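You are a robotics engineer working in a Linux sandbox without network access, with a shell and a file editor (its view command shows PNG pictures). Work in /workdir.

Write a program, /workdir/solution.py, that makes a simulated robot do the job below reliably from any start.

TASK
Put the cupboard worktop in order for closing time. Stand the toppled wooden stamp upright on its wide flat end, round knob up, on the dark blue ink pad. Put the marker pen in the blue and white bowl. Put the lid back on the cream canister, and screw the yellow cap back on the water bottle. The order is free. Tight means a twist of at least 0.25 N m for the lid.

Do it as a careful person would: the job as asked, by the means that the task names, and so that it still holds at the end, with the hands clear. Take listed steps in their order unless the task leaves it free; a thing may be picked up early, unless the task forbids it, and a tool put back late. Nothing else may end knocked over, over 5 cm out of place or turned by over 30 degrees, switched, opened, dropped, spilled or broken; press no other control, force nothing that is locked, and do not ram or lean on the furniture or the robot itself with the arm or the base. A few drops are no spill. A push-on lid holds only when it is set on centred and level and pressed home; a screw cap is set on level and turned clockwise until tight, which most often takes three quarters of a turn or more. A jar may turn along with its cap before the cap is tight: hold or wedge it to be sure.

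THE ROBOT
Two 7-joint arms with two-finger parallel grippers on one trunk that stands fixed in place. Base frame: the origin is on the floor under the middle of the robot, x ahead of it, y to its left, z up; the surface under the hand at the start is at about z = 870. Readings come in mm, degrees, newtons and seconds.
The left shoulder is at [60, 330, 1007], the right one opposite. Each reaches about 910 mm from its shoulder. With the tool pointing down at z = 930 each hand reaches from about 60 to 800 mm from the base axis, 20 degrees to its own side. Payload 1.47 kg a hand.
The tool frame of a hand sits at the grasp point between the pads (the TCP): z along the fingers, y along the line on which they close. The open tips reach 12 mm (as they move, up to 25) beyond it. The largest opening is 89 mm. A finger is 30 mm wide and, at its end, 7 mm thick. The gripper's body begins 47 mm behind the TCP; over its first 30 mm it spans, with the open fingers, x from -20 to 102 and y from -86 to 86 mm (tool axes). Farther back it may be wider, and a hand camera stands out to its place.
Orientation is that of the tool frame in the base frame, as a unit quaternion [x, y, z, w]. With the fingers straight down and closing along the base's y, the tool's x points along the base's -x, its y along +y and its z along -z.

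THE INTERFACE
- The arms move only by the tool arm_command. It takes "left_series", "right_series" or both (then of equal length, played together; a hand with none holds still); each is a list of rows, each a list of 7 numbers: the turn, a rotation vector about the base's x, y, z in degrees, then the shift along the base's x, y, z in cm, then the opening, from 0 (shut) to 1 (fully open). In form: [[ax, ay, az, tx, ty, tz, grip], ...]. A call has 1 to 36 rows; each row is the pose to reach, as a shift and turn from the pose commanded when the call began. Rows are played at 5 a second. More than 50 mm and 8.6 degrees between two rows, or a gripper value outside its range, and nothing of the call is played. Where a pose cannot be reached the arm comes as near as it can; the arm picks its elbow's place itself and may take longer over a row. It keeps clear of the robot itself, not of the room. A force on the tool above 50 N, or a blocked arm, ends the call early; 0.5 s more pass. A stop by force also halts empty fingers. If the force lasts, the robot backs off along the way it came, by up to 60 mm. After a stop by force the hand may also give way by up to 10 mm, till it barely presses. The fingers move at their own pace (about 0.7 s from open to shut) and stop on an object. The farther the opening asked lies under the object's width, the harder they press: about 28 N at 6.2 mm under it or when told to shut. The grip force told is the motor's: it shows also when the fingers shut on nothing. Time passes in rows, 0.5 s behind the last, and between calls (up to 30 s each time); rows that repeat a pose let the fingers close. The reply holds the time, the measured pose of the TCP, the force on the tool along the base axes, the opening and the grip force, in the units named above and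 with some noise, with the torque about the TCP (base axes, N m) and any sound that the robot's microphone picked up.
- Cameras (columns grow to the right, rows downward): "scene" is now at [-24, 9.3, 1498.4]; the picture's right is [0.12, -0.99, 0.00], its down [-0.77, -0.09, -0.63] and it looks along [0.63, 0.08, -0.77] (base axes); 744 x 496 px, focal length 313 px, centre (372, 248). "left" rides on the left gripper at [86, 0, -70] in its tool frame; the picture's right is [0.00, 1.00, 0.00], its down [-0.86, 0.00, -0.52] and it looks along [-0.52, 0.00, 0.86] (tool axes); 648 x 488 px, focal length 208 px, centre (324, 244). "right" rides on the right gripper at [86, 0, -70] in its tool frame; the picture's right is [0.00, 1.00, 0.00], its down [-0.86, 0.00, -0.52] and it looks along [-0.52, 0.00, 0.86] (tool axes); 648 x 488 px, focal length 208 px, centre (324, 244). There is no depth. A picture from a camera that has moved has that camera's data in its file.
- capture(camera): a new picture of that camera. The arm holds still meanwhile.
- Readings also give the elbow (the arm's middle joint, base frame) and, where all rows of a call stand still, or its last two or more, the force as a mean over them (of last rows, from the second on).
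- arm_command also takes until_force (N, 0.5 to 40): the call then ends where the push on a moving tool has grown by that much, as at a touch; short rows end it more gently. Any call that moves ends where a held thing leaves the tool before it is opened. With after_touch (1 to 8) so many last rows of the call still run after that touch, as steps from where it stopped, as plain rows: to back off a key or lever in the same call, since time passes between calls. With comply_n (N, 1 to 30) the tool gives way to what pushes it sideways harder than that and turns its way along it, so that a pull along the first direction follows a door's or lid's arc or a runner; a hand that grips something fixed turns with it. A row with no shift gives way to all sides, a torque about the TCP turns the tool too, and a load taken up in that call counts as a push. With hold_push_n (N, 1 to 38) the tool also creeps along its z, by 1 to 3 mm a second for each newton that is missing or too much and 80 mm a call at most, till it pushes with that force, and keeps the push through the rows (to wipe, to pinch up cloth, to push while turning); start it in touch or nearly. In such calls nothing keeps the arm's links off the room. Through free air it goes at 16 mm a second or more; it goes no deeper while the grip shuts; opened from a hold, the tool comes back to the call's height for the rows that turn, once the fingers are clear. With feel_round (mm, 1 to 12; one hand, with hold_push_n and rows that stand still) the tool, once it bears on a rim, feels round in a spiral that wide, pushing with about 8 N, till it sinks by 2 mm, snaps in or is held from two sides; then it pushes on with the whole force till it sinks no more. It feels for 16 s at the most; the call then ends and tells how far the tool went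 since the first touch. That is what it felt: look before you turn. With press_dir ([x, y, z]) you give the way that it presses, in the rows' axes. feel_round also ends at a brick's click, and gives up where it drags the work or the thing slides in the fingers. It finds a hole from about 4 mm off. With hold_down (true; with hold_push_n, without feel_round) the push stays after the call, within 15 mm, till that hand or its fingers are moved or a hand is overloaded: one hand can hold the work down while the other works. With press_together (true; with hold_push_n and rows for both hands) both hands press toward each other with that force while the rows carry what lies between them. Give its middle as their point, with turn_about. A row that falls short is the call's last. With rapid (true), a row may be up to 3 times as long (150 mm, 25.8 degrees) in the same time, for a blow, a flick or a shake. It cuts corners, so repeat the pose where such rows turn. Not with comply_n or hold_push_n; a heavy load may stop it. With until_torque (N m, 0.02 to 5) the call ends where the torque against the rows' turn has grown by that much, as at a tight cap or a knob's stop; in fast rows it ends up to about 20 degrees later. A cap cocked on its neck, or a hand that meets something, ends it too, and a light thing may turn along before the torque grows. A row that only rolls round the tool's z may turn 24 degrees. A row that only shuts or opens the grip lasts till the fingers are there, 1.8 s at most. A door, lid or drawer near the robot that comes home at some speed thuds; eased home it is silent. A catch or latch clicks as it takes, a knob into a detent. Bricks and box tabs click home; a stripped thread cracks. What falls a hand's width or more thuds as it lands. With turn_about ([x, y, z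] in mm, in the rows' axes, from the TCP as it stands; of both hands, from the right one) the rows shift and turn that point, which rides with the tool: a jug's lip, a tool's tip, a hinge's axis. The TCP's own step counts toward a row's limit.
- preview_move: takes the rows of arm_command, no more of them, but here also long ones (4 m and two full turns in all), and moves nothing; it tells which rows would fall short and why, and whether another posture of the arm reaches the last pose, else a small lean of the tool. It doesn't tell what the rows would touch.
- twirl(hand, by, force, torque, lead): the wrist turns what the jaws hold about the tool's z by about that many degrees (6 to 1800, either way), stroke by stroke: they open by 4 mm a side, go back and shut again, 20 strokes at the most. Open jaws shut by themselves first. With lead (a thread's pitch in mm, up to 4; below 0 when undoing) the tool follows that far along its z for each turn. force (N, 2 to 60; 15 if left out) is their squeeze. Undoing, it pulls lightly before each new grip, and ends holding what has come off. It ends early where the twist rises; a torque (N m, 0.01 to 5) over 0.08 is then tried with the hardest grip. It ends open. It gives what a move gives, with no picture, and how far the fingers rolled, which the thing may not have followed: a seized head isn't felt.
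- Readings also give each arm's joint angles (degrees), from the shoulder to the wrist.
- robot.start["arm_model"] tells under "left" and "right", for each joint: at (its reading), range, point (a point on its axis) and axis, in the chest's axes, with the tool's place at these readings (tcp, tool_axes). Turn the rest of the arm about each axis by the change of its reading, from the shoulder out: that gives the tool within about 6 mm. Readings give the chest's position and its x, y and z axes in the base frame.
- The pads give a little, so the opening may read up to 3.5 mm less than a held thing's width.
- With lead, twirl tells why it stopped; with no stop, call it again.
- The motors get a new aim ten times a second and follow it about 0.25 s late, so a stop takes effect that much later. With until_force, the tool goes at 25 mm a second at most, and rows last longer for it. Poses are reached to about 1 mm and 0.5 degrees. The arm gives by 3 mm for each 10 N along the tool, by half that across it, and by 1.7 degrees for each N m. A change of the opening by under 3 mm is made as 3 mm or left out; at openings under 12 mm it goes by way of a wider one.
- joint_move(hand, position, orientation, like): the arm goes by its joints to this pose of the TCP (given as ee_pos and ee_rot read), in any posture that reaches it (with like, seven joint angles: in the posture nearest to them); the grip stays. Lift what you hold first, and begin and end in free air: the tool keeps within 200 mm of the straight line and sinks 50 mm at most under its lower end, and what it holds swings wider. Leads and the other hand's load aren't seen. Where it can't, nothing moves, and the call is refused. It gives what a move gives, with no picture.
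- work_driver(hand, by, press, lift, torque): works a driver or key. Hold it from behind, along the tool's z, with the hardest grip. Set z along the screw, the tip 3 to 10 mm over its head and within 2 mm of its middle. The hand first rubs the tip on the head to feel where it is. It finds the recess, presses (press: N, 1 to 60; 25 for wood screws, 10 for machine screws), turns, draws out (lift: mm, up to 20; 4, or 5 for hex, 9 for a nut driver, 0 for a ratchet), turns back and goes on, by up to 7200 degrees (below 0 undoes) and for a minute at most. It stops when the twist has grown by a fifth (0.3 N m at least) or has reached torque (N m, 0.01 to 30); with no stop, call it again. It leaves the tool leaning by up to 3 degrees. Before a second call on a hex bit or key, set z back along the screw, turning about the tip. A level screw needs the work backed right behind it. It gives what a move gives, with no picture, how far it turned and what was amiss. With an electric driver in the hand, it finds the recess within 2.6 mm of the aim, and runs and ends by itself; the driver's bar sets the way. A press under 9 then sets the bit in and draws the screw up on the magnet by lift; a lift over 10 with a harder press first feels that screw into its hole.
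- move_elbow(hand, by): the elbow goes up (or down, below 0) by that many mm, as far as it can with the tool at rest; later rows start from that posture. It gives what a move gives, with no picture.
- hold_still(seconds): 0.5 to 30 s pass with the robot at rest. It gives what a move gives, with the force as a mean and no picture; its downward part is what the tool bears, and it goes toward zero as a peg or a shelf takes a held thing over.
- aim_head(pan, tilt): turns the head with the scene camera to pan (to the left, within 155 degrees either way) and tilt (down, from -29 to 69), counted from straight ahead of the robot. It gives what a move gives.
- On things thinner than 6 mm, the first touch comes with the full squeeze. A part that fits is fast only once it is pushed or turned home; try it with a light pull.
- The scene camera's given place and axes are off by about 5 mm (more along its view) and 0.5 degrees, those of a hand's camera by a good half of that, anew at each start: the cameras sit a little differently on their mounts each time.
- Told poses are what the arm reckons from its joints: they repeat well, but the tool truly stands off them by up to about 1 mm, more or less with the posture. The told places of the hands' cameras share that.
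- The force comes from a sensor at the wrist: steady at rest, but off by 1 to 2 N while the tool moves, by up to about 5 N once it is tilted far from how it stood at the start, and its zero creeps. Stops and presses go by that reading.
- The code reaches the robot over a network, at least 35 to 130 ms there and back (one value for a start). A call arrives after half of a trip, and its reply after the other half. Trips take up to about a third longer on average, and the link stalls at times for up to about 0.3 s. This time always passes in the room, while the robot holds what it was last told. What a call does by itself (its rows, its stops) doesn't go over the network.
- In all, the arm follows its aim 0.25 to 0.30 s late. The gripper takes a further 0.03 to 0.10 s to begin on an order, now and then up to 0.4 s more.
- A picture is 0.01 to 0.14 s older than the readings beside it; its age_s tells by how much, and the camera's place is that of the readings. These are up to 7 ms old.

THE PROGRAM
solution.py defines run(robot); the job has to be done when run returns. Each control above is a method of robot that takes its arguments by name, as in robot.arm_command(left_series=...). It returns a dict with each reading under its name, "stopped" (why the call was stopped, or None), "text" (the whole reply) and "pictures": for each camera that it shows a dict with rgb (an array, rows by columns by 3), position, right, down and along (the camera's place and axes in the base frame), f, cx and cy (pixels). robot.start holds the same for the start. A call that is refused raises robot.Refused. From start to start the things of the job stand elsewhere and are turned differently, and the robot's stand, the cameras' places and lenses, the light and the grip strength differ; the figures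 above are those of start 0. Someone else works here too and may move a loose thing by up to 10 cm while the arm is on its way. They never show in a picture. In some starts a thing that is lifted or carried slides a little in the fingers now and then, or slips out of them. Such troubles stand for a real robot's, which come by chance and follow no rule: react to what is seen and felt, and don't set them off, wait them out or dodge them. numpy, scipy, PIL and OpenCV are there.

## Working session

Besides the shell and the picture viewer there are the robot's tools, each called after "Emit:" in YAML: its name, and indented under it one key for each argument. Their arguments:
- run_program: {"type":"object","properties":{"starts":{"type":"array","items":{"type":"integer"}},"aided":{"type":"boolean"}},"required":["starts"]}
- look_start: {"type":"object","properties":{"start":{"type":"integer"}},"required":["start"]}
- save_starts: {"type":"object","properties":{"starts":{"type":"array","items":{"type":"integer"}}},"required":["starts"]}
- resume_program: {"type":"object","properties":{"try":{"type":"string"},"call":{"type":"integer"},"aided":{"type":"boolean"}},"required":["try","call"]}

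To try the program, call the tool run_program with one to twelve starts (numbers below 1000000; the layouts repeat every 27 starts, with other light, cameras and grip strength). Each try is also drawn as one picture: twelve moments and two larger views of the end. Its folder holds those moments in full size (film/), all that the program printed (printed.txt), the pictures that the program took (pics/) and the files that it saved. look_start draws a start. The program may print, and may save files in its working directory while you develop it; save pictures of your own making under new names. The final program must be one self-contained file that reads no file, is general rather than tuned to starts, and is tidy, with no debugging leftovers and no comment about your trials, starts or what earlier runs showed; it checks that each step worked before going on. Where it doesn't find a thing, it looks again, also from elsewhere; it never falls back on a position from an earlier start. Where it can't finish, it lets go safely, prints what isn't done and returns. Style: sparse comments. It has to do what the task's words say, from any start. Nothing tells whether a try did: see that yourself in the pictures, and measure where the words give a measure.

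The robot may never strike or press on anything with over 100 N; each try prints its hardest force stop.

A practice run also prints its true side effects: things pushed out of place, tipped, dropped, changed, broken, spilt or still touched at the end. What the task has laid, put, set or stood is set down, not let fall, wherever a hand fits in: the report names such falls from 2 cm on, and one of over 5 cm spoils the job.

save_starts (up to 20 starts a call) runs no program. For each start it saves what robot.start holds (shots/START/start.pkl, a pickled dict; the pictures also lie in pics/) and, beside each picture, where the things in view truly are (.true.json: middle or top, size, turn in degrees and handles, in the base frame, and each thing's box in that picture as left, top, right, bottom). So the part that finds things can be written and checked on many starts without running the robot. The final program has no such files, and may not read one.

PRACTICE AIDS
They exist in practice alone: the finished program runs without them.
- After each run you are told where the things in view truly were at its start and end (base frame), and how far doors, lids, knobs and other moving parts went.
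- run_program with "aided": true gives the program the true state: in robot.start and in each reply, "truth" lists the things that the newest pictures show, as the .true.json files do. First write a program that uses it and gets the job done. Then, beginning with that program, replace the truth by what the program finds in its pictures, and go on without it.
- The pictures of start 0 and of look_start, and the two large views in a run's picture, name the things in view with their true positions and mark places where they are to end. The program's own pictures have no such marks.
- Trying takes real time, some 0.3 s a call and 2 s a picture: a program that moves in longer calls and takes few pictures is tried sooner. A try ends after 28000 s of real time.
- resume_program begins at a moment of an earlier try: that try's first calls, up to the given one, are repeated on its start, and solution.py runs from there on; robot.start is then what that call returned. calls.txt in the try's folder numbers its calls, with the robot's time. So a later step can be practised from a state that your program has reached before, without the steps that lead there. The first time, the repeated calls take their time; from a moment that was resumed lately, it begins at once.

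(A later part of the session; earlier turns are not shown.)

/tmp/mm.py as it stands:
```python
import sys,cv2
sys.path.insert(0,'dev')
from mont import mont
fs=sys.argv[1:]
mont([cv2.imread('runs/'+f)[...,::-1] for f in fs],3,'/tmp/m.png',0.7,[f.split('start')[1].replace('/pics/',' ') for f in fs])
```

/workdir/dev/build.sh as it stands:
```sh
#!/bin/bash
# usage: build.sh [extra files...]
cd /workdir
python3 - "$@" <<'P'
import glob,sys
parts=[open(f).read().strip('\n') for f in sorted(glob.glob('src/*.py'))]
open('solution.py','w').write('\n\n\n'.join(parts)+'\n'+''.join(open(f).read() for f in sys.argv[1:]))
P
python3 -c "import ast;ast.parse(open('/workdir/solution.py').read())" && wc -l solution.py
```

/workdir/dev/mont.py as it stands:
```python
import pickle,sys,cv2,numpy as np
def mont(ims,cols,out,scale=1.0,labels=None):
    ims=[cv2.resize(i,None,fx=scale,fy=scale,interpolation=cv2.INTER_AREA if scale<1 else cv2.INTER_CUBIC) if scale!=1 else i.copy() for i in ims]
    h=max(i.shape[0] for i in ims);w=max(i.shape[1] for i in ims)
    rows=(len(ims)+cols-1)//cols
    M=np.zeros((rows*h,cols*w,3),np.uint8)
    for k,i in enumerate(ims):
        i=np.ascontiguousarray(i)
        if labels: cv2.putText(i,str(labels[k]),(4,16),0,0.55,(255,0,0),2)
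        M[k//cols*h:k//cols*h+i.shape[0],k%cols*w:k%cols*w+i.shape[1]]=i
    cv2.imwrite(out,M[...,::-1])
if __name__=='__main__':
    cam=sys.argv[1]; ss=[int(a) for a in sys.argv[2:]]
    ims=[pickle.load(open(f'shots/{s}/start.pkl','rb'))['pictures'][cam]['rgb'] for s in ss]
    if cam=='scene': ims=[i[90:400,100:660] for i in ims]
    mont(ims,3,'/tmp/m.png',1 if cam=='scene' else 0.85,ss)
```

```bash
cd /workdir && timeout 550 python3 dev/pc.py 46 2>&1; dev/build.sh && python3 dev/unused.py; diff /tmp/sol_v044.py solution.py; md5sum solution.py; cp solution.py /tmp/sol_v047.py; awk 'length>120' solution.py | wc -l
```

```text
046_start324 share 0.00 q 0.00 blue 134 0.86 before 3.2 after 3.2 
046_start330 share 0.00 q 0.00 blue 162 0.98 before 1.4 after 1.4 
046_start339 share 0.00 q 0.00 blue 159 0.99 before 1.5 after 1.5 
046_start345 share 0.00 q 0.00 blue 174 0.97 before 2.7 after 2.7 
1840 solution.py
local support row
local support row
def __call__
def __matmul__
def __init__
def __init__
def __init__
def __init__
name row 342
name row 352
long []
['print(f"The {name} is laid out in a clear place first.")', 'print(f"Trouble: {trouble}.")', 'print(f"Not done: the {name} is not {wanted}.")']
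1094a1095,1101
> def pad_fills_gap(pad, view):
>     """The fingers may cover the pad's whole outline; then all that shows between them has to be its blue."""
>     uv = view.pixels(pad(lattice(np.arange(-45, 46, 3), np.arange(-30, 31, 3), [PAD_H])))
>     blue = sample(view.layers["navy"], uv)[sample(view.free, uv) > 0.99]
>     return len(blue) > 8 and blue.mean() > 0.8
> 
> 
1361c1368,1370
<         if best[0] < least:
---
>         if best[0] >= least:
>             self.at[name] = best[1]
>         elif name != "pad" or not pad_fills_gap(self.at[name], views[0]):
1363d1371
<         self.at[name] = best[1]
5b46afe4653e7d9c2a80a6eea8efc11d  solution.py
0
```

Emit:
run_program:
  starts: [400,401,402,403,404,405,406,407,408,409,410,411]

```text
start 400: the program ran to its end; ended at 354 s after 177 calls; force stops 0; side effects: none; picture: runs/047_start400/film.png
truly, at the start (base frame, mm): rubber stamp middle [421.0, 328.0, 886.0], turned 81.0 degrees; ink pad middle [323.0, 280.0, 876.0], turned 176.0 degrees; water bottle middle [495.0, 67.0, 976.0], turned -85.0 degrees; canister middle [435.0, -260.0, 937.0], turned 80.0 degrees; marker pen middle [356.0, -121.0, 879.0], turned -21.0 degrees; cereal bowl middle [716.0, -56.0, 904.0], turned -43.0 degrees; spray bottle trigger middle [670.0, 166.0, 1095.0], turned to -0.0 degrees (shut 0.0, open 20.0); lid middle [350.0, -41.0, 876.0], turned 90.0 degrees; spray bottle middle [670.0, 130.0, 1005.0], turned -90.0 degrees; roll of bin bags middle [494.0, 330.0, 896.0], turned 90.0 degrees
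truly, at the end (base frame, mm): rubber stamp middle [323.0, 280.0, 922.0], turned 6.0 degrees; ink pad middle [323.0, 280.0, 876.0], turned 176.0 degrees; water bottle middle [495.0, 67.0, 976.0], turned -88.0 degrees; canister middle [436.0, -260.0, 937.0], turned 80.0 degrees; marker pen middle [728.0, -38.0, 919.0], turned 60.0 degrees; cereal bowl middle [716.0, -56.0, 904.0], turned -43.0 degrees; lid middle [436.0, -260.0, 1014.0], turned 90.0 degrees; roll of bin bags middle [494.0, 330.0, 896.0], turned 90.0 degrees; spray bottle trigger middle [670.0, 166.0, 1095.0], turned to -0.0 degrees (shut 0.0, open 20.0); lid middle [495.0, 67.0, 1080.0], turned 74.0 degrees; sev crumb middle [344.0, 370.0, 872.0], turned 149.0 degrees; sev crumb middle [320.0, 393.0, 872.0], turned -114.0 degrees; sev crumb middle [320.0, 367.0, 872.0], turned 180.0 degrees; microfibre cloth middle [449.0, 621.0, 873.0], its own corners [[623.0, 460.0, 873.0], [608.0, 784.0, 873.0], [285.0, 775.0, 874.0], [300.0, 452.0, 873.0]], 100% lying open
truly, parts that move: spray bottle trigger turns from 0 (shut) to 20 (open) degrees: -0 at the start, -0 to -0 on the way, -0 at the end; right store cupboard door turns from 0 (shut) to 108 (open) degrees: 0 at the start, 0 to 0 on the way, 0 at the end

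start 401: the program ran to its end; ended at 337 s after 165 calls; force stops 0; side effects: none; picture: runs/047_start401/film.png
truly, at the start (base frame, mm): rubber stamp middle [367.0, 316.0, 886.0], turned 96.0 degrees; ink pad middle [371.0, 247.0, 876.0], turned 163.0 degrees; water bottle middle [555.0, 4.0, 976.0], turned -162.0 degrees; canister middle [441.0, -121.0, 937.0], turned -18.0 degrees; marker pen middle [345.0, -189.0, 879.0], turned 95.0 degrees; cereal bowl middle [722.0, -5.0, 904.0], turned 157.0 degrees; spray bottle trigger middle [714.0, 207.0, 1095.0], turned to -0.0 degrees (shut 0.0, open 20.0); lid middle [394.0, 0.0, 876.0], turned 90.0 degrees; roll of bin bags middle [494.0, 330.0, 896.0], turned 90.0 degrees; lid middle [614.0, -200.0, 892.0], turned 90.0 degrees; sev crumb middle [343.0, 370.0, 872.0], turned 149.0 degrees; sev crumb middle [319.0, 368.0, 872.0], turned 180.0 degrees
truly, at the end (base frame, mm): rubber stamp middle [374.0, 247.0, 922.0], turned -177.0 degrees; ink pad middle [371.0, 247.0, 876.0], turned 163.0 degrees; water bottle middle [555.0, 4.0, 976.0], turned -165.0 degrees; canister middle [442.0, -119.0, 937.0], turned -18.0 degrees; marker pen middle [735.0, 13.0, 919.0], turned 57.0 degrees; cereal bowl middle [722.0, -5.0, 904.0], turned 157.0 degrees; roll of bin bags middle [494.0, 330.0, 896.0], turned 90.0 degrees; lid middle [442.0, -119.0, 1014.0], turned 105.0 degrees; spray bottle trigger middle [714.0, 207.0, 1095.0], turned to -0.0 degrees (shut 0.0, open 20.0); sev crumb middle [343.0, 370.0, 872.0], turned 149.0 degrees; sev crumb middle [320.0, 393.0, 872.0], turned -114.0 degrees; microfibre cloth middle [449.0, 621.0, 873.0], its own corners [[623.0, 461.0, 873.0],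 [608.0, 784.0, 873.0], [285.0, 775.0, 874.0], [300.0, 452.0, 873.0]], 100% lying open
truly, parts that move: spray bottle trigger turns from 0 (shut) to 20 (open) degrees: -0 at the start, -0 to -0 on the way, -0 at the end; right store cupboard door turns from 0 (shut) to 108 (open) degrees: 0 at the start, 0 to 0 on the way, 0 at the end

start 402: the program ran to its end; ended at 459 s after 227 calls; force stops 0; side effects: none; picture: runs/047_start402/film.png
truly, at the start (base frame, mm): rubber stamp middle [419.0, 265.0, 886.0], turned 100.0 degrees; ink pad middle [408.0, 80.0, 876.0], turned -145.0 degrees; water bottle middle [615.0, 44.0, 976.0], turned 62.0 degrees; canister middle [423.0, -313.0, 937.0], turned -108.0 degrees; marker pen middle [403.0, -174.0, 879.0], turned -167.0 degrees; cereal bowl middle [798.0, -32.0, 904.0], turned 84.0 degrees
truly, at the end (base frame, mm): rubber stamp middle [408.0, 80.0, 922.0], turned 35.0 degrees; ink pad middle [408.0, 80.0, 876.0], turned -145.0 degrees; water bottle middle [614.0, 45.0, 976.0], turned 62.0 degrees; canister middle [423.0, -313.0, 937.0], turned -108.0 degrees; marker pen middle [814.0, -16.0, 919.0], turned -136.0 degrees; cereal bowl middle [798.0, -32.0, 904.0], turned 84.0 degrees; roll of bin bags middle [544.0, 280.0, 896.0], turned 90.0 degrees; microfibre cloth middle [499.0, 571.0, 873.0], its own corners [[673.0, 410.0, 873.0], [658.0, 734.0, 873.0], [335.0, 725.0, 874.0], [350.0, 402.0, 873.0]], 100% lying open
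truly, parts that move: spray bottle trigger turns from 0 (shut) to 20 (open) degrees: -0 at the start, -0 to -0 on the way, -0 at the end; right store cupboard door turns from 0 (shut) to 108 (open) degrees: 0 at the start, 0 to 0 on the way, 0 at the end
Trouble: the lid slipped out of the fingers.
Trouble: the right hand was stopped: stopped in row 1 (right hand): the held thing left the tool; the commanded pose is now the measured one.
Not done: the lid is not on the canister.

start 403: the program ran to its end; ended at 383 s after 185 calls; force stops 0; side effects: none; picture: runs/047_start403/film.png
truly, at the start (base frame, mm): rubber stamp middle [419.0, 215.0, 886.0], turned 100.0 degrees; ink pad middle [372.0, 102.0, 876.0], turned 65.0 degrees; water bottle middle [591.0, 75.0, 976.0], turned 33.0 degrees; canister middle [455.0, -398.0, 937.0], turned -112.0 degrees; marker pen middle [406.0, -95.0, 879.0], turned 179.0 degrees; cereal bowl middle [763.0, -53.0, 904.0], turned -89.0 degrees; lid middle [400.0, -17.0, 876.0], turned 90.0 degrees
truly, at the end (base frame, mm): rubber stamp middle [372.0, 102.0, 922.0], turned 44.0 degrees; ink pad middle [372.0, 102.0, 876.0], turned 65.0 degrees; water bottle middle [591.0, 75.0, 976.0], turned 31.0 degrees; canister middle [455.0, -399.0, 937.0], turned -112.0 degrees; marker pen middle [773.0, -33.0, 918.0], turned -120.0 degrees; cereal bowl middle [763.0, -53.0, 904.0], turned -89.0 degrees; lid middle [455.0, -399.0, 1013.0], turned 73.0 degrees; spray bottle trigger middle [720.0, 189.0, 1095.0], turned to -0.0 degrees (shut 0.0, open 20.0); microfibre cloth middle [499.0, 521.0, 873.0], its own corners [[673.0, 361.0, 873.0], [658.0, 684.0, 873.0], [335.0, 675.0, 874.0], [350.0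, 352.0, 873.0]], 100% lying open; lid middle [591.0, 75.0, 1080.0], turned 147.0 degrees; roll of bin bags middle [544.0, 230.0, 896.0], turned 90.0 degrees
truly, parts that move: spray bottle trigger turns from 0 (shut) to 20 (open) degrees: -0 at the start, -0 to -0 on the way, -0 at the end; right store cupboard door turns from 0 (shut) to 108 (open) degrees: 0 at the start, 0 to 0 on the way, 0 at the end
Trouble: the fingers did not get round the pen.

start 404: the program ran to its end; ended at 350 s after 158 calls; force stops 0; side effects: none; picture: runs/047_start404/film.png
truly, at the start (base frame, mm): rubber stamp middle [420.0, 216.0, 897.0], turned 97.0 degrees; ink pad middle [413.0, 198.0, 876.0], turned -83.0 degrees; water bottle middle [388.0, 33.0, 976.0], turned -159.0 degrees; canister middle [426.0, -243.0, 937.0], turned -84.0 degrees; marker pen middle [450.0, -144.0, 879.0], turned -180.0 degrees; cereal bowl middle [657.0, -95.0, 904.0], turned 77.0 degrees; lid middle [350.0, -54.0, 876.0], turned 90.0 degrees; lid middle [570.0, -254.0, 892.0], turned 90.0 degrees; spray bottle trigger middle [670.0, 153.0, 1095.0], turned to -0.0 degrees (shut 0.0, open 20.0)
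truly, at the end (base frame, mm): rubber stamp middle [413.0, 197.0, 922.0], turned -62.0 degrees; ink pad middle [413.0, 198.0, 876.0], turned -83.0 degrees; water bottle middle [388.0, 33.0, 976.0], turned -160.0 degrees; canister middle [427.0, -243.0, 937.0], turned -84.0 degrees; marker pen middle [646.0, -116.0, 919.0], turned 57.0 degrees; cereal bowl middle [657.0, -95.0, 904.0], turned 77.0 degrees; lid middle [427.0, -243.0, 1013.0], turned 105.0 degrees; spray bottle trigger middle [670.0, 153.0, 1095.0], turned to -0.0 degrees (shut 0.0, open 20.0); microfibre cloth middle [449.0, 521.0, 873.0], its own corners [[623.0, 360.0, 873.0], [608.0, 684.0, 873.0], [285.0, 675.0, 874.0], [300.0, 352.0, 873.0]], 100% lying open; roll of bin bags middle [494.0, 230.0, 896.0], turned 90.0 degrees; lid middle [388.0, 33.0, 1080.0], turned -23.0 degrees
truly, parts that move: spray bottle trigger turns from 0 (shut) to 20 (open) degrees: -0 at the start, -0 to -0 on the way, -0 at the end; right store cupboard door turns from 0 (shut) to 108 (open) degrees: 0 at the start, 0 to 0 on the way, 0 at the end

start 405: the program ran to its end; ended at 400 s after 203 calls; force stops 0; side effects: none; picture: runs/047_start405/film.png
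truly, at the start (base frame, mm): rubber stamp middle [319.0, 265.0, 886.0], turned 100.0 degrees; ink pad middle [305.0, 153.0, 876.0], turned -38.0 degrees; water bottle middle [404.0, 1.0, 976.0], turned 59.0 degrees; canister middle [277.0, -162.0, 937.0], turned -107.0 degrees; marker pen middle [448.0, -368.0, 879.0], turned 174.0 degrees; cereal bowl middle [704.0, -239.0, 904.0], turned -23.0 degrees; spray bottle trigger middle [588.0, 157.0, 1095.0], turned to -0.0 degrees (shut 0.0, open 20.0); spray bottle middle [588.0, 121.0, 1005.0], turned -90.0 degrees; lid middle [268.0, -50.0, 876.0], turned 90.0 degrees; roll of bin bags middle [444.0, 280.0, 896.0], turned 90.0 degrees; lid middle [488.0, -250.0, 892.0], turned 90.0 degrees; sev crumb middle [296.0, 294.0, 872.0], turned 157.0 degrees; sev crumb middle [264.0, 294.0, 872.0], turned 168.0 degrees; sev crumb middle [293.0, 320.0, 872.0], turned 149.0 degrees; sev crumb middle [269.0, 318.0, 872.0], turned 180.0 degrees; sev crumb middle [298.0, 342.0, 872.0], turned -117.0 degrees
truly, at the end (base frame, mm): rubber stamp middle [305.0, 153.0, 922.0], turned 162.0 degrees; ink pad middle [305.0, 153.0, 876.0], turned -38.0 degrees; water bottle middle [404.0, 2.0, 976.0], turned 59.0 degrees; canister middle [278.0, -162.0, 937.0], turned -107.0 degrees; marker pen middle [717.0, -258.0, 919.0], turned 121.0 degrees; cereal bowl middle [704.0, -239.0, 904.0], turned -23.0 degrees; spray bottle trigger middle [588.0, 157.0, 1095.0], turned to -0.0 degrees (shut 0.0, open 20.0); lid middle [278.0, -162.0, 1014.0], turned 178.0 degrees; roll of bin bags middle [444.0, 280.0, 896.0], turned 90.0 degrees; microfibre cloth middle [399.0, 571.0, 873.0], its own corners [[573.0, 411.0, 873.0], [558.0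, 734.0, 873.0], [235.0, 725.0, 874.0], [250.0, 402.0, 873.0]], 100% lying open; sev crumb middle [293.0, 320.0, 872.0], turned 149.0 degrees
truly, parts that move: spray bottle trigger turns from 0 (shut) to 20 (open) degrees: -0 at the start, -0 to -0 on the way, -0 at the end; right store cupboard door turns from 0 (shut) to 108 (open) degrees: 0 at the start, 0 to 0 on the way, 0 at the end
Trouble: the stamp does not sit in the fingers as it should.

start 406: the program ran to its end; ended at 513 s after 251 calls; force stops 0; side effects: none; picture: runs/047_start406/film.png
truly, at the start (base frame, mm): rubber stamp middle [427.0, 270.0, 886.0], turned 96.0 degrees; ink pad middle [398.0, 192.0, 876.0], turned -51.0 degrees; water bottle middle [599.0, 122.0, 976.0], turned -177.0 degrees; canister middle [497.0, -316.0, 937.0], turned 73.0 degrees; marker pen middle [558.0, -110.0, 879.0], turned -89.0 degrees; cereal bowl middle [761.0, -56.0, 904.0], turned 26.0 degrees; lid middle [466.0, -50.0, 876.0], turned 90.0 degrees; roll of bin bags middle [544.0, 280.0, 896.0], turned 90.0 degrees; sev crumb middle [370.0, 317.0, 872.0], turned 180.0 degrees; sev crumb middle [394.0, 320.0, 872.0], turned 149.0 degrees; spray bottle trigger middle [786.0, 157.0, 1095.0], turned to -0.0 degrees (shut 0.0, open 20.0)
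truly, at the end (base frame, mm): rubber stamp middle [399.0, 192.0, 922.0], turned -41.0 degrees; ink pad middle [399.0, 192.0, 876.0], turned -51.0 degrees; water bottle middle [600.0, 122.0, 976.0], turned 176.0 degrees; canister middle [498.0, -316.0, 937.0], turned 73.0 degrees; marker pen middle [770.0, -53.0, 926.0], turned 30.0 degrees; cereal bowl middle [761.0, -56.0, 904.0], turned 26.0 degrees; lid middle [498.0, -316.0, 1014.0], turned 90.0 degrees; lid middle [600.0, 122.0, 1080.0], turned -11.0 degrees; roll of bin bags middle [544.0, 280.0, 896.0], turned 90.0 degrees; microfibre cloth middle [499.0, 571.0, 873.0], its own corners [[673.0, 410.0, 873.0], [658.0, 734.0, 873.0], [335.0, 725.0, 874.0], [350.0, 402.0, 873.0]], 100% lying open
truly, parts that move: spray bottle trigger turns from 0 (shut) to 20 (open) degrees: -0 at the start, -0 to -0 on the way, -0 at the end; right store cupboard door turns from 0 (shut) to 108 (open) degrees: 0 at the start, 0 to 0 on the way, 0 at the end
Trouble: the cap slipped out of the fingers.
Trouble: the pen slipped out of the fingers.
Trouble: the pen slipped out of the fingers.

start 407: the program ran to its end; ended at 311 s after 163 calls; force stops 0; side effects: none; picture: runs/047_start407/film.png
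truly, at the start (base frame, mm): rubber stamp middle [321.0, 235.0, 886.0], turned 80.0 degrees; ink pad middle [282.0, 162.0, 876.0], turned -122.0 degrees; water bottle middle [374.0, -265.0, 976.0], turned -164.0 degrees; canister middle [268.0, -393.0, 937.0], turned -39.0 degrees; marker pen middle [321.0, -43.0, 879.0], turned -92.0 degrees; cereal bowl middle [690.0, -212.0, 904.0], turned -20.0 degrees; spray bottle trigger middle [587.0, 107.0, 1095.0], turned to -0.0 degrees (shut 0.0, open 20.0); lid middle [267.0, -100.0, 876.0], turned 90.0 degrees; spray bottle middle [587.0, 71.0, 1005.0], turned -90.0 degrees; roll of bin bags middle [444.0, 230.0, 896.0], turned 90.0 degrees; sev crumb middle [268.0, 269.0, 872.0], turned -178.0 degrees; sev crumb middle [295.0, 274.0, 872.0], turned 146.0 degrees; lid middle [487.0, -300.0, 892.0], turned 90.0 degrees
truly, at the end (base frame, mm): rubber stamp middle [282.0, 163.0, 922.0], turned 39.0 degrees; ink pad middle [282.0, 162.0, 876.0], turned -122.0 degrees; water bottle middle [374.0, -265.0, 976.0], turned -165.0 degrees; canister middle [269.0, -393.0, 937.0], turned -39.0 degrees; marker pen middle [700.0, -231.0, 919.0], turned -60.0 degrees; cereal bowl middle [690.0, -212.0, 904.0], turned -20.0 degrees; lid middle [374.0, -265.0, 1080.0], turned -134.0 degrees; lid middle [269.0, -393.0, 1013.0], turned 90.0 degrees; spray bottle trigger middle [587.0, 107.0, 1095.0], turned to -0.0 degrees (shut 0.0, open 20.0); microfibre cloth middle [399.0, 521.0, 873.0], its own corners [[573.0, 361.0, 873.0], [558.0, 684.0, 873.0], [235.0, 675.0, 874.0], [250.0, 352.0, 873.0]], 100% lying open; roll of bin bags middle [444.0, 230.0, 896.0], turned 90.0 degrees
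truly, parts that move: spray bottle trigger turns from 0 (shut) to 20 (open) degrees: -0 at the start, -0 to -0 on the way, -0 at the end; right store cupboard door turns from 0 (shut) to 108 (open) degrees: 0 at the start, 0 to 0 on the way, 0 at the end

start 408: the program ran to its end; ended at 327 s after 159 calls; force stops 0; side effects: none; picture: runs/047_start408/film.png
truly, at the start (base frame, mm): rubber stamp middle [419.0, 215.0, 886.0], turned 100.0 degrees; ink pad middle [359.0, 12.0, 876.0], turned -50.0 degrees; water bottle middle [653.0, -247.0, 976.0], turned -4.0 degrees; canister middle [418.0, -375.0, 937.0], turned 94.0 degrees; marker pen middle [610.0, -132.0, 879.0], turned 38.0 degrees; cereal bowl middle [799.0, -210.0, 904.0], turned 89.0 degrees; lid middle [400.0, -202.0, 876.0], turned 90.0 degrees; roll of bin bags middle [544.0, 230.0, 896.0], turned 90.0 degrees
truly, at the end (base frame, mm): rubber stamp middle [357.0, 12.0, 922.0], turned 81.0 degrees; ink pad middle [359.0, 12.0, 876.0], turned -50.0 degrees; water bottle middle [653.0, -246.0, 976.0], turned -4.0 degrees; canister middle [419.0, -375.0, 937.0], turned 94.0 degrees; marker pen middle [800.0, -186.0, 919.0], turned -88.0 degrees; cereal bowl middle [799.0, -210.0, 904.0], turned 89.0 degrees; lid middle [419.0, -375.0, 1013.0], turned 89.0 degrees; lid middle [653.0, -246.0, 1080.0], turned -166.0 degrees; microfibre cloth middle [499.0, 521.0, 873.0], its own corners [[673.0, 361.0, 873.0], [658.0, 684.0, 873.0], [335.0, 675.0, 874.0], [350.0, 352.0, 873.0]], 100% lying open; roll of bin bags middle [544.0, 230.0, 896.0], turned 90.0 degrees
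truly, parts that move: spray bottle trigger turns from 0 (shut) to 20 (open) degrees: -0 at the start, -0 to -0 on the way, -0 at the end; right store cupboard door turns from 0 (shut) to 108 (open) degrees: 0 at the start, 0 to 0 on the way, 0 at the end

start 409: the program ran to its end; ended at 663 s after 338 calls; force stops 0; side effects: none; picture: runs/047_start409/film.png
truly, at the start (base frame, mm): rubber stamp middle [369.0, 265.0, 886.0], turned 100.0 degrees; ink pad middle [299.0, 173.0, 876.0], turned 81.0 degrees; water bottle middle [496.0, 124.0, 976.0], turned -143.0 degrees; canister middle [409.0, -346.0, 937.0], turned -142.0 degrees; marker pen middle [403.0, -97.0, 879.0], turned 174.0 degrees; cereal bowl middle [737.0, -90.0, 904.0], turned -79.0 degrees; lid middle [392.0, -50.0, 876.0], turned 90.0 degrees; lid middle [612.0, -250.0, 892.0], turned 90.0 degrees
truly, at the end (base frame, mm): rubber stamp middle [300.0, 175.0, 922.0], turned -9.0 degrees; ink pad middle [299.0, 173.0, 876.0], turned 81.0 degrees; water bottle middle [496.0, 125.0, 976.0], turned -142.0 degrees; canister middle [410.0, -346.0, 937.0], turned -143.0 degrees; marker pen middle [754.0, -75.0, 919.0], turned 42.0 degrees; cereal bowl middle [737.0, -90.0, 904.0], turned -79.0 degrees; lid middle [410.0, -346.0, 1013.0], turned -105.0 degrees; roll of bin bags middle [494.0, 280.0, 896.0], turned 90.0 degrees; microfibre cloth middle [449.0, 571.0, 873.0], its own corners [[623.0, 411.0, 873.0], [608.0, 734.0, 873.0], [285.0, 725.0, 874.0], [300.0, 402.0, 873.0]], 100% lying open; spray bottle trigger middle [712.0, 157.0, 1095.0], turned to -0.0 degrees (shut 0.0, open 20.0)
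truly, parts that move: spray bottle trigger turns from 0 (shut) to 20 (open) degrees: -0 at the start, -0 to -0 on the way, -0 at the end; right store cupboard door turns from 0 (shut) to 108 (open) degrees: 0 at the start, 0 to 0 on the way, 0 at the end
Trouble: the cap slipped out of the fingers.
Trouble: the cap is upside down.
Trouble: the cap slipped out of the fingers.
Trouble: the cap slipped out of the fingers.
Trouble: the cap does not go over the neck.
Trouble: the cap is upside down.
Not done: the cap is not tight on the bottle.

start 410: the program ran to its end; ended at 327 s after 158 calls; force stops 0; side effects: none; picture: runs/047_start410/film.png
truly, at the start (base frame, mm): rubber stamp middle [369.0, 315.0, 886.0], turned 100.0 degrees; ink pad middle [359.0, 210.0, 876.0], turned 96.0 degrees; water bottle middle [520.0, 66.0, 976.0], turned -118.0 degrees; canister middle [427.0, -253.0, 937.0], turned 131.0 degrees; marker pen middle [274.0, -32.0, 879.0], turned -73.0 degrees; cereal bowl middle [696.0, 52.0, 904.0], turned 121.0 degrees; spray bottle trigger middle [670.0, 271.0, 1095.0], turned to -0.0 degrees (shut 0.0, open 20.0); lid middle [350.0, 64.0, 876.0], turned 90.0 degrees; roll of bin bags middle [494.0, 330.0, 896.0], turned 90.0 degrees; spray bottle middle [670.0, 235.0, 1005.0], turned -90.0 degrees
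truly, at the end (base frame, mm): rubber stamp middle [358.0, 216.0, 922.0], turned 18.0 degrees; ink pad middle [359.0, 210.0, 876.0], turned 96.0 degrees; water bottle middle [520.0, 66.0, 976.0], turned -118.0 degrees; canister middle [427.0, -253.0, 937.0], turned 131.0 degrees; marker pen middle [707.0, 71.0, 919.0], turned 61.0 degrees; cereal bowl middle [696.0, 52.0, 904.0], turned 121.0 degrees; lid middle [428.0, -253.0, 1014.0], turned 75.0 degrees; spray bottle trigger middle [670.0, 271.0, 1095.0], turned to -0.0 degrees (shut 0.0, open 20.0); roll of bin bags middle [494.0, 330.0, 896.0], turned 90.0 degrees; sev crumb middle [344.0, 370.0, 872.0], turned 149.0 degrees; lid middle [520.0, 66.0, 1080.0], turned -170.0 degrees; spray bottle middle [670.0, 235.0, 1005.0], turned -90.0 degrees; microfibre cloth middle [449.0, 621.0, 873.0], its own corners [[623.0, 460.0, 873.0], [608.0, 784.0, 873.0], [285.0, 775.0, 874.0], [300.0, 452.0, 873.0]], 100% lying open
truly, parts that move: spray bottle trigger turns from 0 (shut) to 20 (open) degrees: -0 at the start, -0 to -0 on the way, -0 at the end; right store cupboard door turns from 0 (shut) to 108 (open) degrees: 0 at the start, 0 to 0 on the way, 0 at the end

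start 411: the program ran to its end; ended at 332 s after 162 calls; force stops 0; side effects: none; picture: runs/047_start411/film.png
truly, at the start (base frame, mm): rubber stamp middle [369.0, 265.0, 886.0], turned 100.0 degrees; ink pad middle [449.0, 82.0, 876.0], turned 11.0 degrees; water bottle middle [546.0, -30.0, 976.0], turned 37.0 degrees; canister middle [302.0, -160.0, 937.0], turned 86.0 degrees; marker pen middle [366.0, 4.0, 879.0], turned -9.0 degrees; cereal bowl middle [702.0, -63.0, 904.0], turned -8.0 degrees; lid middle [420.0, -50.0, 876.0], turned 90.0 degrees; roll of bin bags middle [494.0, 280.0, 896.0], turned 90.0 degrees
truly, at the end (base frame, mm): rubber stamp middle [450.0, 82.0, 922.0], turned -159.0 degrees; ink pad middle [449.0, 82.0, 876.0], turned 11.0 degrees; water bottle middle [546.0, -30.0, 976.0], turned 37.0 degrees; canister middle [302.0, -160.0, 937.0], turned 86.0 degrees; marker pen middle [712.0, -43.0, 919.0], turned -120.0 degrees; cereal bowl middle [702.0, -63.0, 904.0], turned -8.0 degrees; lid middle [302.0, -159.0, 1014.0], turned 105.0 degrees; roll of bin bags middle [494.0, 280.0, 896.0], turned 90.0 degrees; microfibre cloth middle [449.0, 571.0, 873.0], its own corners [[623.0, 410.0, 873.0], [608.0, 734.0, 873.0], [285.0, 725.0, 874.0], [300.0, 402.0, 873.0]], 100% lying open; spray bottle trigger middle [740.0, 157.0, 1095.0], turned to -0.0 degrees (shut 0.0, open 20.0)
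truly, parts that move: spray bottle trigger turns from 0 (shut) to 20 (open) degrees: -0 at the start, -0 to -0 on the way, -0 at the end; right store cupboard door turns from 0 (shut) to 108 (open) degrees: 0 at the start, 0 to 0 on the way, 0 at the end
```

```bash
cd /workdir; ls runs/047_start402/pics | grep png | tr '\n' ' '; echo; ls runs/047_start402/film; ls runs/047_start409/pics | grep png | tr '\n' ' '; sed -n 175,300p src/60_jobs.py
```

```text
000_left.png 000_right.png 000_scene.png 008_scene.png 009_left.png 010_right.png 014_left.png 020_right.png 026_right.png 027_scene.png 029_right.png 033_right.png 042_left.png 043_scene.png 045_left.png 052_left.png 058_left.png 059_scene.png 060_left.png 066_left.png 070_left.png 087_scene.png 088_left.png 089_right.png 091_right.png 092_scene.png 094_right.png 100_right.png 105_scene.png 106_left.png 107_right.png 110_left.png 116_right.png 122_left.png 125_left.png 131_right.png 134_right.png 140_left.png 143_left.png 149_right.png 151_right.png 156_right.png 157_scene.png 159_right.png 164_right.png 168_right.png 169_scene.png 170_right.png 173_right.png 176_right.png 180_scene.png 181_left.png 182_right.png 186_right.png 187_scene.png 189_right.png 194_right.png 196_right.png 197_scene.png 198_right.png 207_scene.png 208_left.png 209_right.png 212_left.png 217_right.png 223_left.png 226_left.png 232_right.png 235_right.png 240_left.png 243_left.png 249_right.png 251_right.png 254_scene.png 255_left.png 256_right.png 
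00_0s.png
01_22s.png
02_76s.png
03_98s.png
04_117s.png
05_173s.png
06_203s.png
07_258s.png
08_312s.png
09_348s.png
10_403s.png
11_459s.png
000_left.png 000_right.png 000_scene.png 009_scene.png 010_left.png 011_right.png 015_left.png 021_right.png 028_right.png 029_scene.png 031_right.png 035_right.png 040_left.png 041_scene.png 043_left.png 049_left.png 062_scene.png 063_left.png 064_right.png 067_left.png 073_right.png 080_right.png 081_scene.png 083_right.png 086_right.png 091_left.png 092_scene.png 094_left.png 100_left.png 101_left.png 112_scene.png 113_left.png 114_right.png 117_left.png 123_right.png 128_right.png 129_scene.png 131_right.png 137_right.png 140_right.png 141_scene.png 142_right.png 150_right.png 161_scene.png 162_left.png 163_right.png 165_right.png 166_scene.png 168_right.png 173_right.png 177_right.png 178_scene.png 179_right.png 182_right.png 185_right.png 188_scene.png 189_left.png 190_right.png 194_right.png 195_scene.png 197_right.png 202_right.png 205_right.png 206_scene.png 207_right.png 216_scene.png 217_left.png 218_right.png 221_left.png 226_right.png 229_scene.png 230_left.png 231_right.png 234_left.png 235_scene.png 237_left.png 246_scene.png 247_left.png 248_right.png 251_left.png 256_right.png 262_right.png 263_scene.png 265_right.png 268_right.png 272_left.png 273_scene.png 275_left.png 280_left.png 281_left.png 284_left.png 285_scene.png 287_left.png 290_left.png 294_left.png 297_left.png 309_left.png 310_scene.png 319_scene.png 320_left.png 321_right.png 324_left.png 329_right.png 334_left.png 335_scene.png 337_left.png 344_left.png 345_left.png 348_left.png 349_scene.png 357_scene.png 358_left.png 359_right.png 362_left.png 367_right.png     def cap_is_over_neck(self, hand):
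        """Tells by the cap's height; a push may have slid it up between the pads, but not down."""
        view = self.look(hand, "bottle")
        poses, quality = fit({"cap": self.held(hand)}, [view], (0.5, 0.5, 6, 0, 0, 0), reaches=(8, 4, 3, 2))
        if quality["cap"] > 0.3 and poses["cap"].p[2] > self.held(hand).p[2]:
            self.loads[hand] = self.loads[hand]._replace(grasp=self.tool(hand).inverse() @ poses["cap"])
        return CAP_SEAT - 3 < self.height(hand) < BOTTLE_H - 4

    def set_cap_on(self, hand):
        self.lower(hand, self.bring(hand, capping, "bottle")[1])
        for width in (4, 6):
            if self.cap_is_over_neck(hand):
                return
            self.stand(hand, 10, hold_push_n=8, feel_round=width)
            self.stand(hand, 5, hold_push_n=2)
        if not self.cap_is_over_neck(hand):
            raise Trouble("the cap does not go over the neck")

    def screw_cap(self, hand):
        load = self.loads.pop(hand)
        if load.grasp.p[2] < CAP_GRASP - 2:
            # Pads that reach below the cap would clamp the neck's ring.
            self.spread(hand, 44)
            self.move(hand, self.tool(hand).shifted(EZ * (CAP_GRASP - load.grasp.p[2])), 4)
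            load = load._replace(grasp=Pose(at_height(load.grasp.p, CAP_GRASP), load.grasp.R))
        stopped, rolled = self.twirl(hand, by=900, force=15, torque=0.35, lead=3)
        # A cap that is cocked on the thread jams long before it is down.
        if "torque asked for" in stopped and rolled > 150:
            self.at["cap"] = self.at["bottle"].shifted(EZ * CAP_SEAT)
            self.placed.add("cap")
        else:
            self.twirl(hand, by=-900, force=25, lead=-3)
            self.spread(hand, 0)
            if self.opening(hand) > load.width - 4:
                self.loads[hand] = load
        if hand not in self.loads:
            self.spread(hand, 46)
            self.lift(hand, 35)
        if "cap" not in self.placed:
            raise Trouble("the cap did not screw down tight")

    def cap_is_hollow(self, hand):
        """Whether the held cap shows a dark inside within its rim."""
        view, top = self.look(hand), self.held(hand)(EZ * CAP_H)
        beyond = np.array([heading(bearing(top - view.told.p) + angle) for angle in range(-60, 61, 15)])
        inside, rim = (2 - sample(view.layers["black"], view.pixels(top + r * beyond)).mean() for r in (7.5, 13))
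        return inside < 0.5 * rim

    def turn_cap_over(self):
        """Tips the cap onto its edge, and from there on to its open side."""
        way = cheapest(self.plan(hand, tipping_cap(self.at)) for hand in HANDS)
        if way is None:
            raise NoWay("there is no room to turn the cap over")
        _, lying, raised, halfway, tipped = self.approach(way.hand, "cap", lambda: tipping_cap(self.at))
        place, self.cap_upturned = self.at["cap"], False
        for grasp in (lying, lying.shifted(EZ * (CAP_R - CAP_H / 2))):
            self.close_on(way.hand, "cap", [raised, grasp], 2 * CAP_R)
            for pose in (raised, halfway, tipped):
                self.move(way.hand, pose, 10)
            self.let_go(way.hand, 12)
            self.at["cap"] = place
            self.move(way.hand, halfway, 16)
        self.take_stock()

    def cap_bottle(self):
        if self.cap_upturned:
            self.turn_cap_over()
        hand, way, shift, hold_first = self.choose_capping()
        holder = OTHER[hand]
        if hold_first:
            self.hold_bottle(holder, way, shift)
        self.take("cap", [taking_cap], capping, [hand])
        self.cap_upturned = self.setbacks > 0 and self.cap_is_hollow(hand)
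        if self.cap_upturned:
            raise Trouble("the cap is upside down")
        if not hold_first:
            self.park(hand)
            self.hold_bottle(holder, way, shift)
        self.set_cap_on(hand)
        self.screw_cap(hand)
        self.park(hand)
        self.release_bottle(holder)

    def press_lid(self, hand):
        """Presses on the knob with shut fingers, and returns the lid's height under the push."""
        reach = LID_H + tip_depth(0)
        touch = Pose(self.at["lid"].p + EZ * reach, pointing_down(bearing(-self.tool(hand).R[:, 0])))
        self.spread(hand, 0)
        self.move(hand, touch.shifted(EZ * 14), 10)
        if not self.move(hand, touch.shifted(-EZ * 8), 2, feel=4):
            raise Trouble("the lid's knob was not felt")
        self.stand(hand, 12, hold_push_n=22)
        height = self.tool(hand).p[2] - reach - TOP
        self.move(hand, touch.shifted(EZ * 40), 8)
        return height

    def lid_canister(self):
        hand = self.take("lid", [taking_lid], lidding)
        self.sounds = ""
        if self.lower(hand, self.bring(hand, lidding, "canister")[1]) > LID_SEAT + 8:
            self.stand(hand, 10, hold_push_n=10, feel_round=6)
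            self.stand(hand, 5, hold_push_n=2)
        if self.height(hand) > LID_SEAT + 8:
            raise Trouble("the lid does not go over the rim")
        self.let_go(hand, 20)
        self.at["lid"] = self.at["lid"].upright(TOP + LID_SEAT)
        self.move(hand, self.tool(hand).shifted(EZ * 55), 12)
        self.locate("lid", [self.look(hand, "lid")])
        if apart(self.at["lid"].p, self.at["canister"].p) > 8:
            raise Trouble("the lid is not on the canister")
        height = self.press_lid(hand)
        if self.sounds.rfind("snap") <= self.sounds.rfind("pop") and height > LID_SEAT + 1.5:
            raise Trouble("the lid did not snap home")
        self.placed.add("lid")

    def pen_shows(self, hand):
        """Whether the pen's black ends show in the bowl."""
        view = self.look(hand)
        hollow = lattice(np.arange(-64, 65, 2), np.arange(-64, 65, 2), [BOWL_H - 8])
        hollow = view.pixels(self.at["bowl"](hollow[np.hypot(*hollow.T[:2]) < 64]))
        return np.sum(sample(view.layers["dark"] * view.free, hollow) > 0.8) > 20

    def put_pen_away(self):
        hand = self.take("pen", [taking_pen], dropping_off_pen)
        over, release, away = self.bring(hand, dropping_off_pen, "bowl")
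        self.move(hand, over, 15)
```

View /workdir/runs/047_start402/film.png

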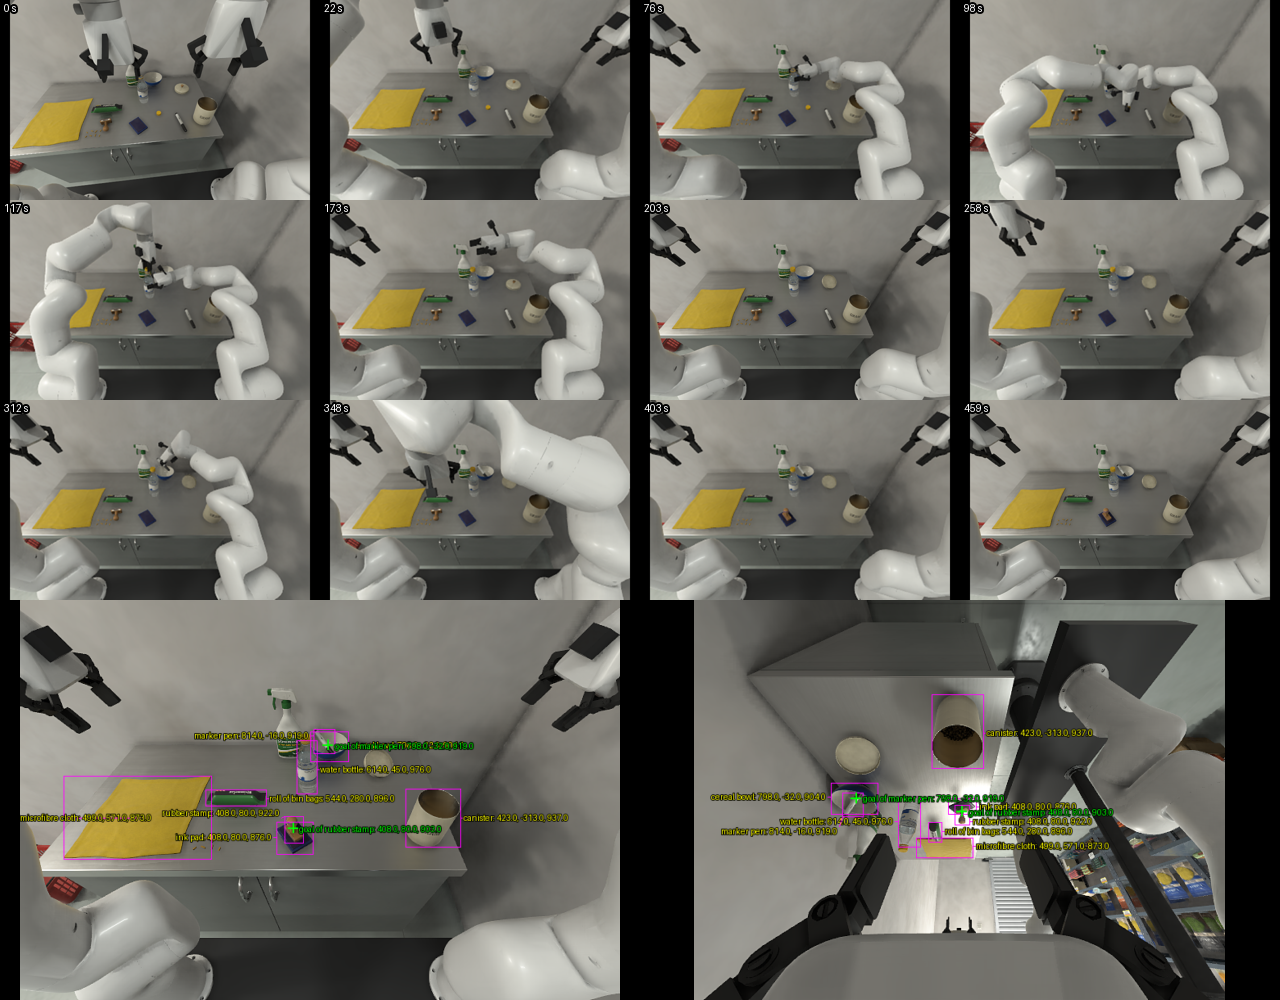

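```bash
cd /workdir && python3 /tmp/mm.py 047_start402/pics/{094_right,100_right,107_right,116_right,131_right,134_right}.png; cp /tmp/m.png /tmp/m1.png; sed -n 80,100p runs/047_start402/calls.txt | tr '\n' ';'; python3 /tmp/mm.py 047_start409/pics/{049_left,073_right,086_right,094_left,100_left,101_left,123_right,131_right,137_right,142_right,150_right,237_left,256_right,275_left,281_left}.png
```

```text
80 191.5 s arm_command;81 193.1 s arm_command;82 194.7 s arm_command;83 194.7 s capture;84 197.7 s arm_command;85 198.9 s arm_command;86 201.1 s arm_command;87 202.9 s arm_command;88 202.9 s capture;89 203.0 s capture;90 203.1 s capture;91 208.0 s arm_command;92 209.2 s arm_command;93 209.2 s capture;94 210.5 s arm_command;95 215.1 s arm_command;96 217.6 s arm_command;97 218.9 s arm_command;98 219.0 s capture;99 220.3 s arm_command;100 222.5 s arm_command;
```

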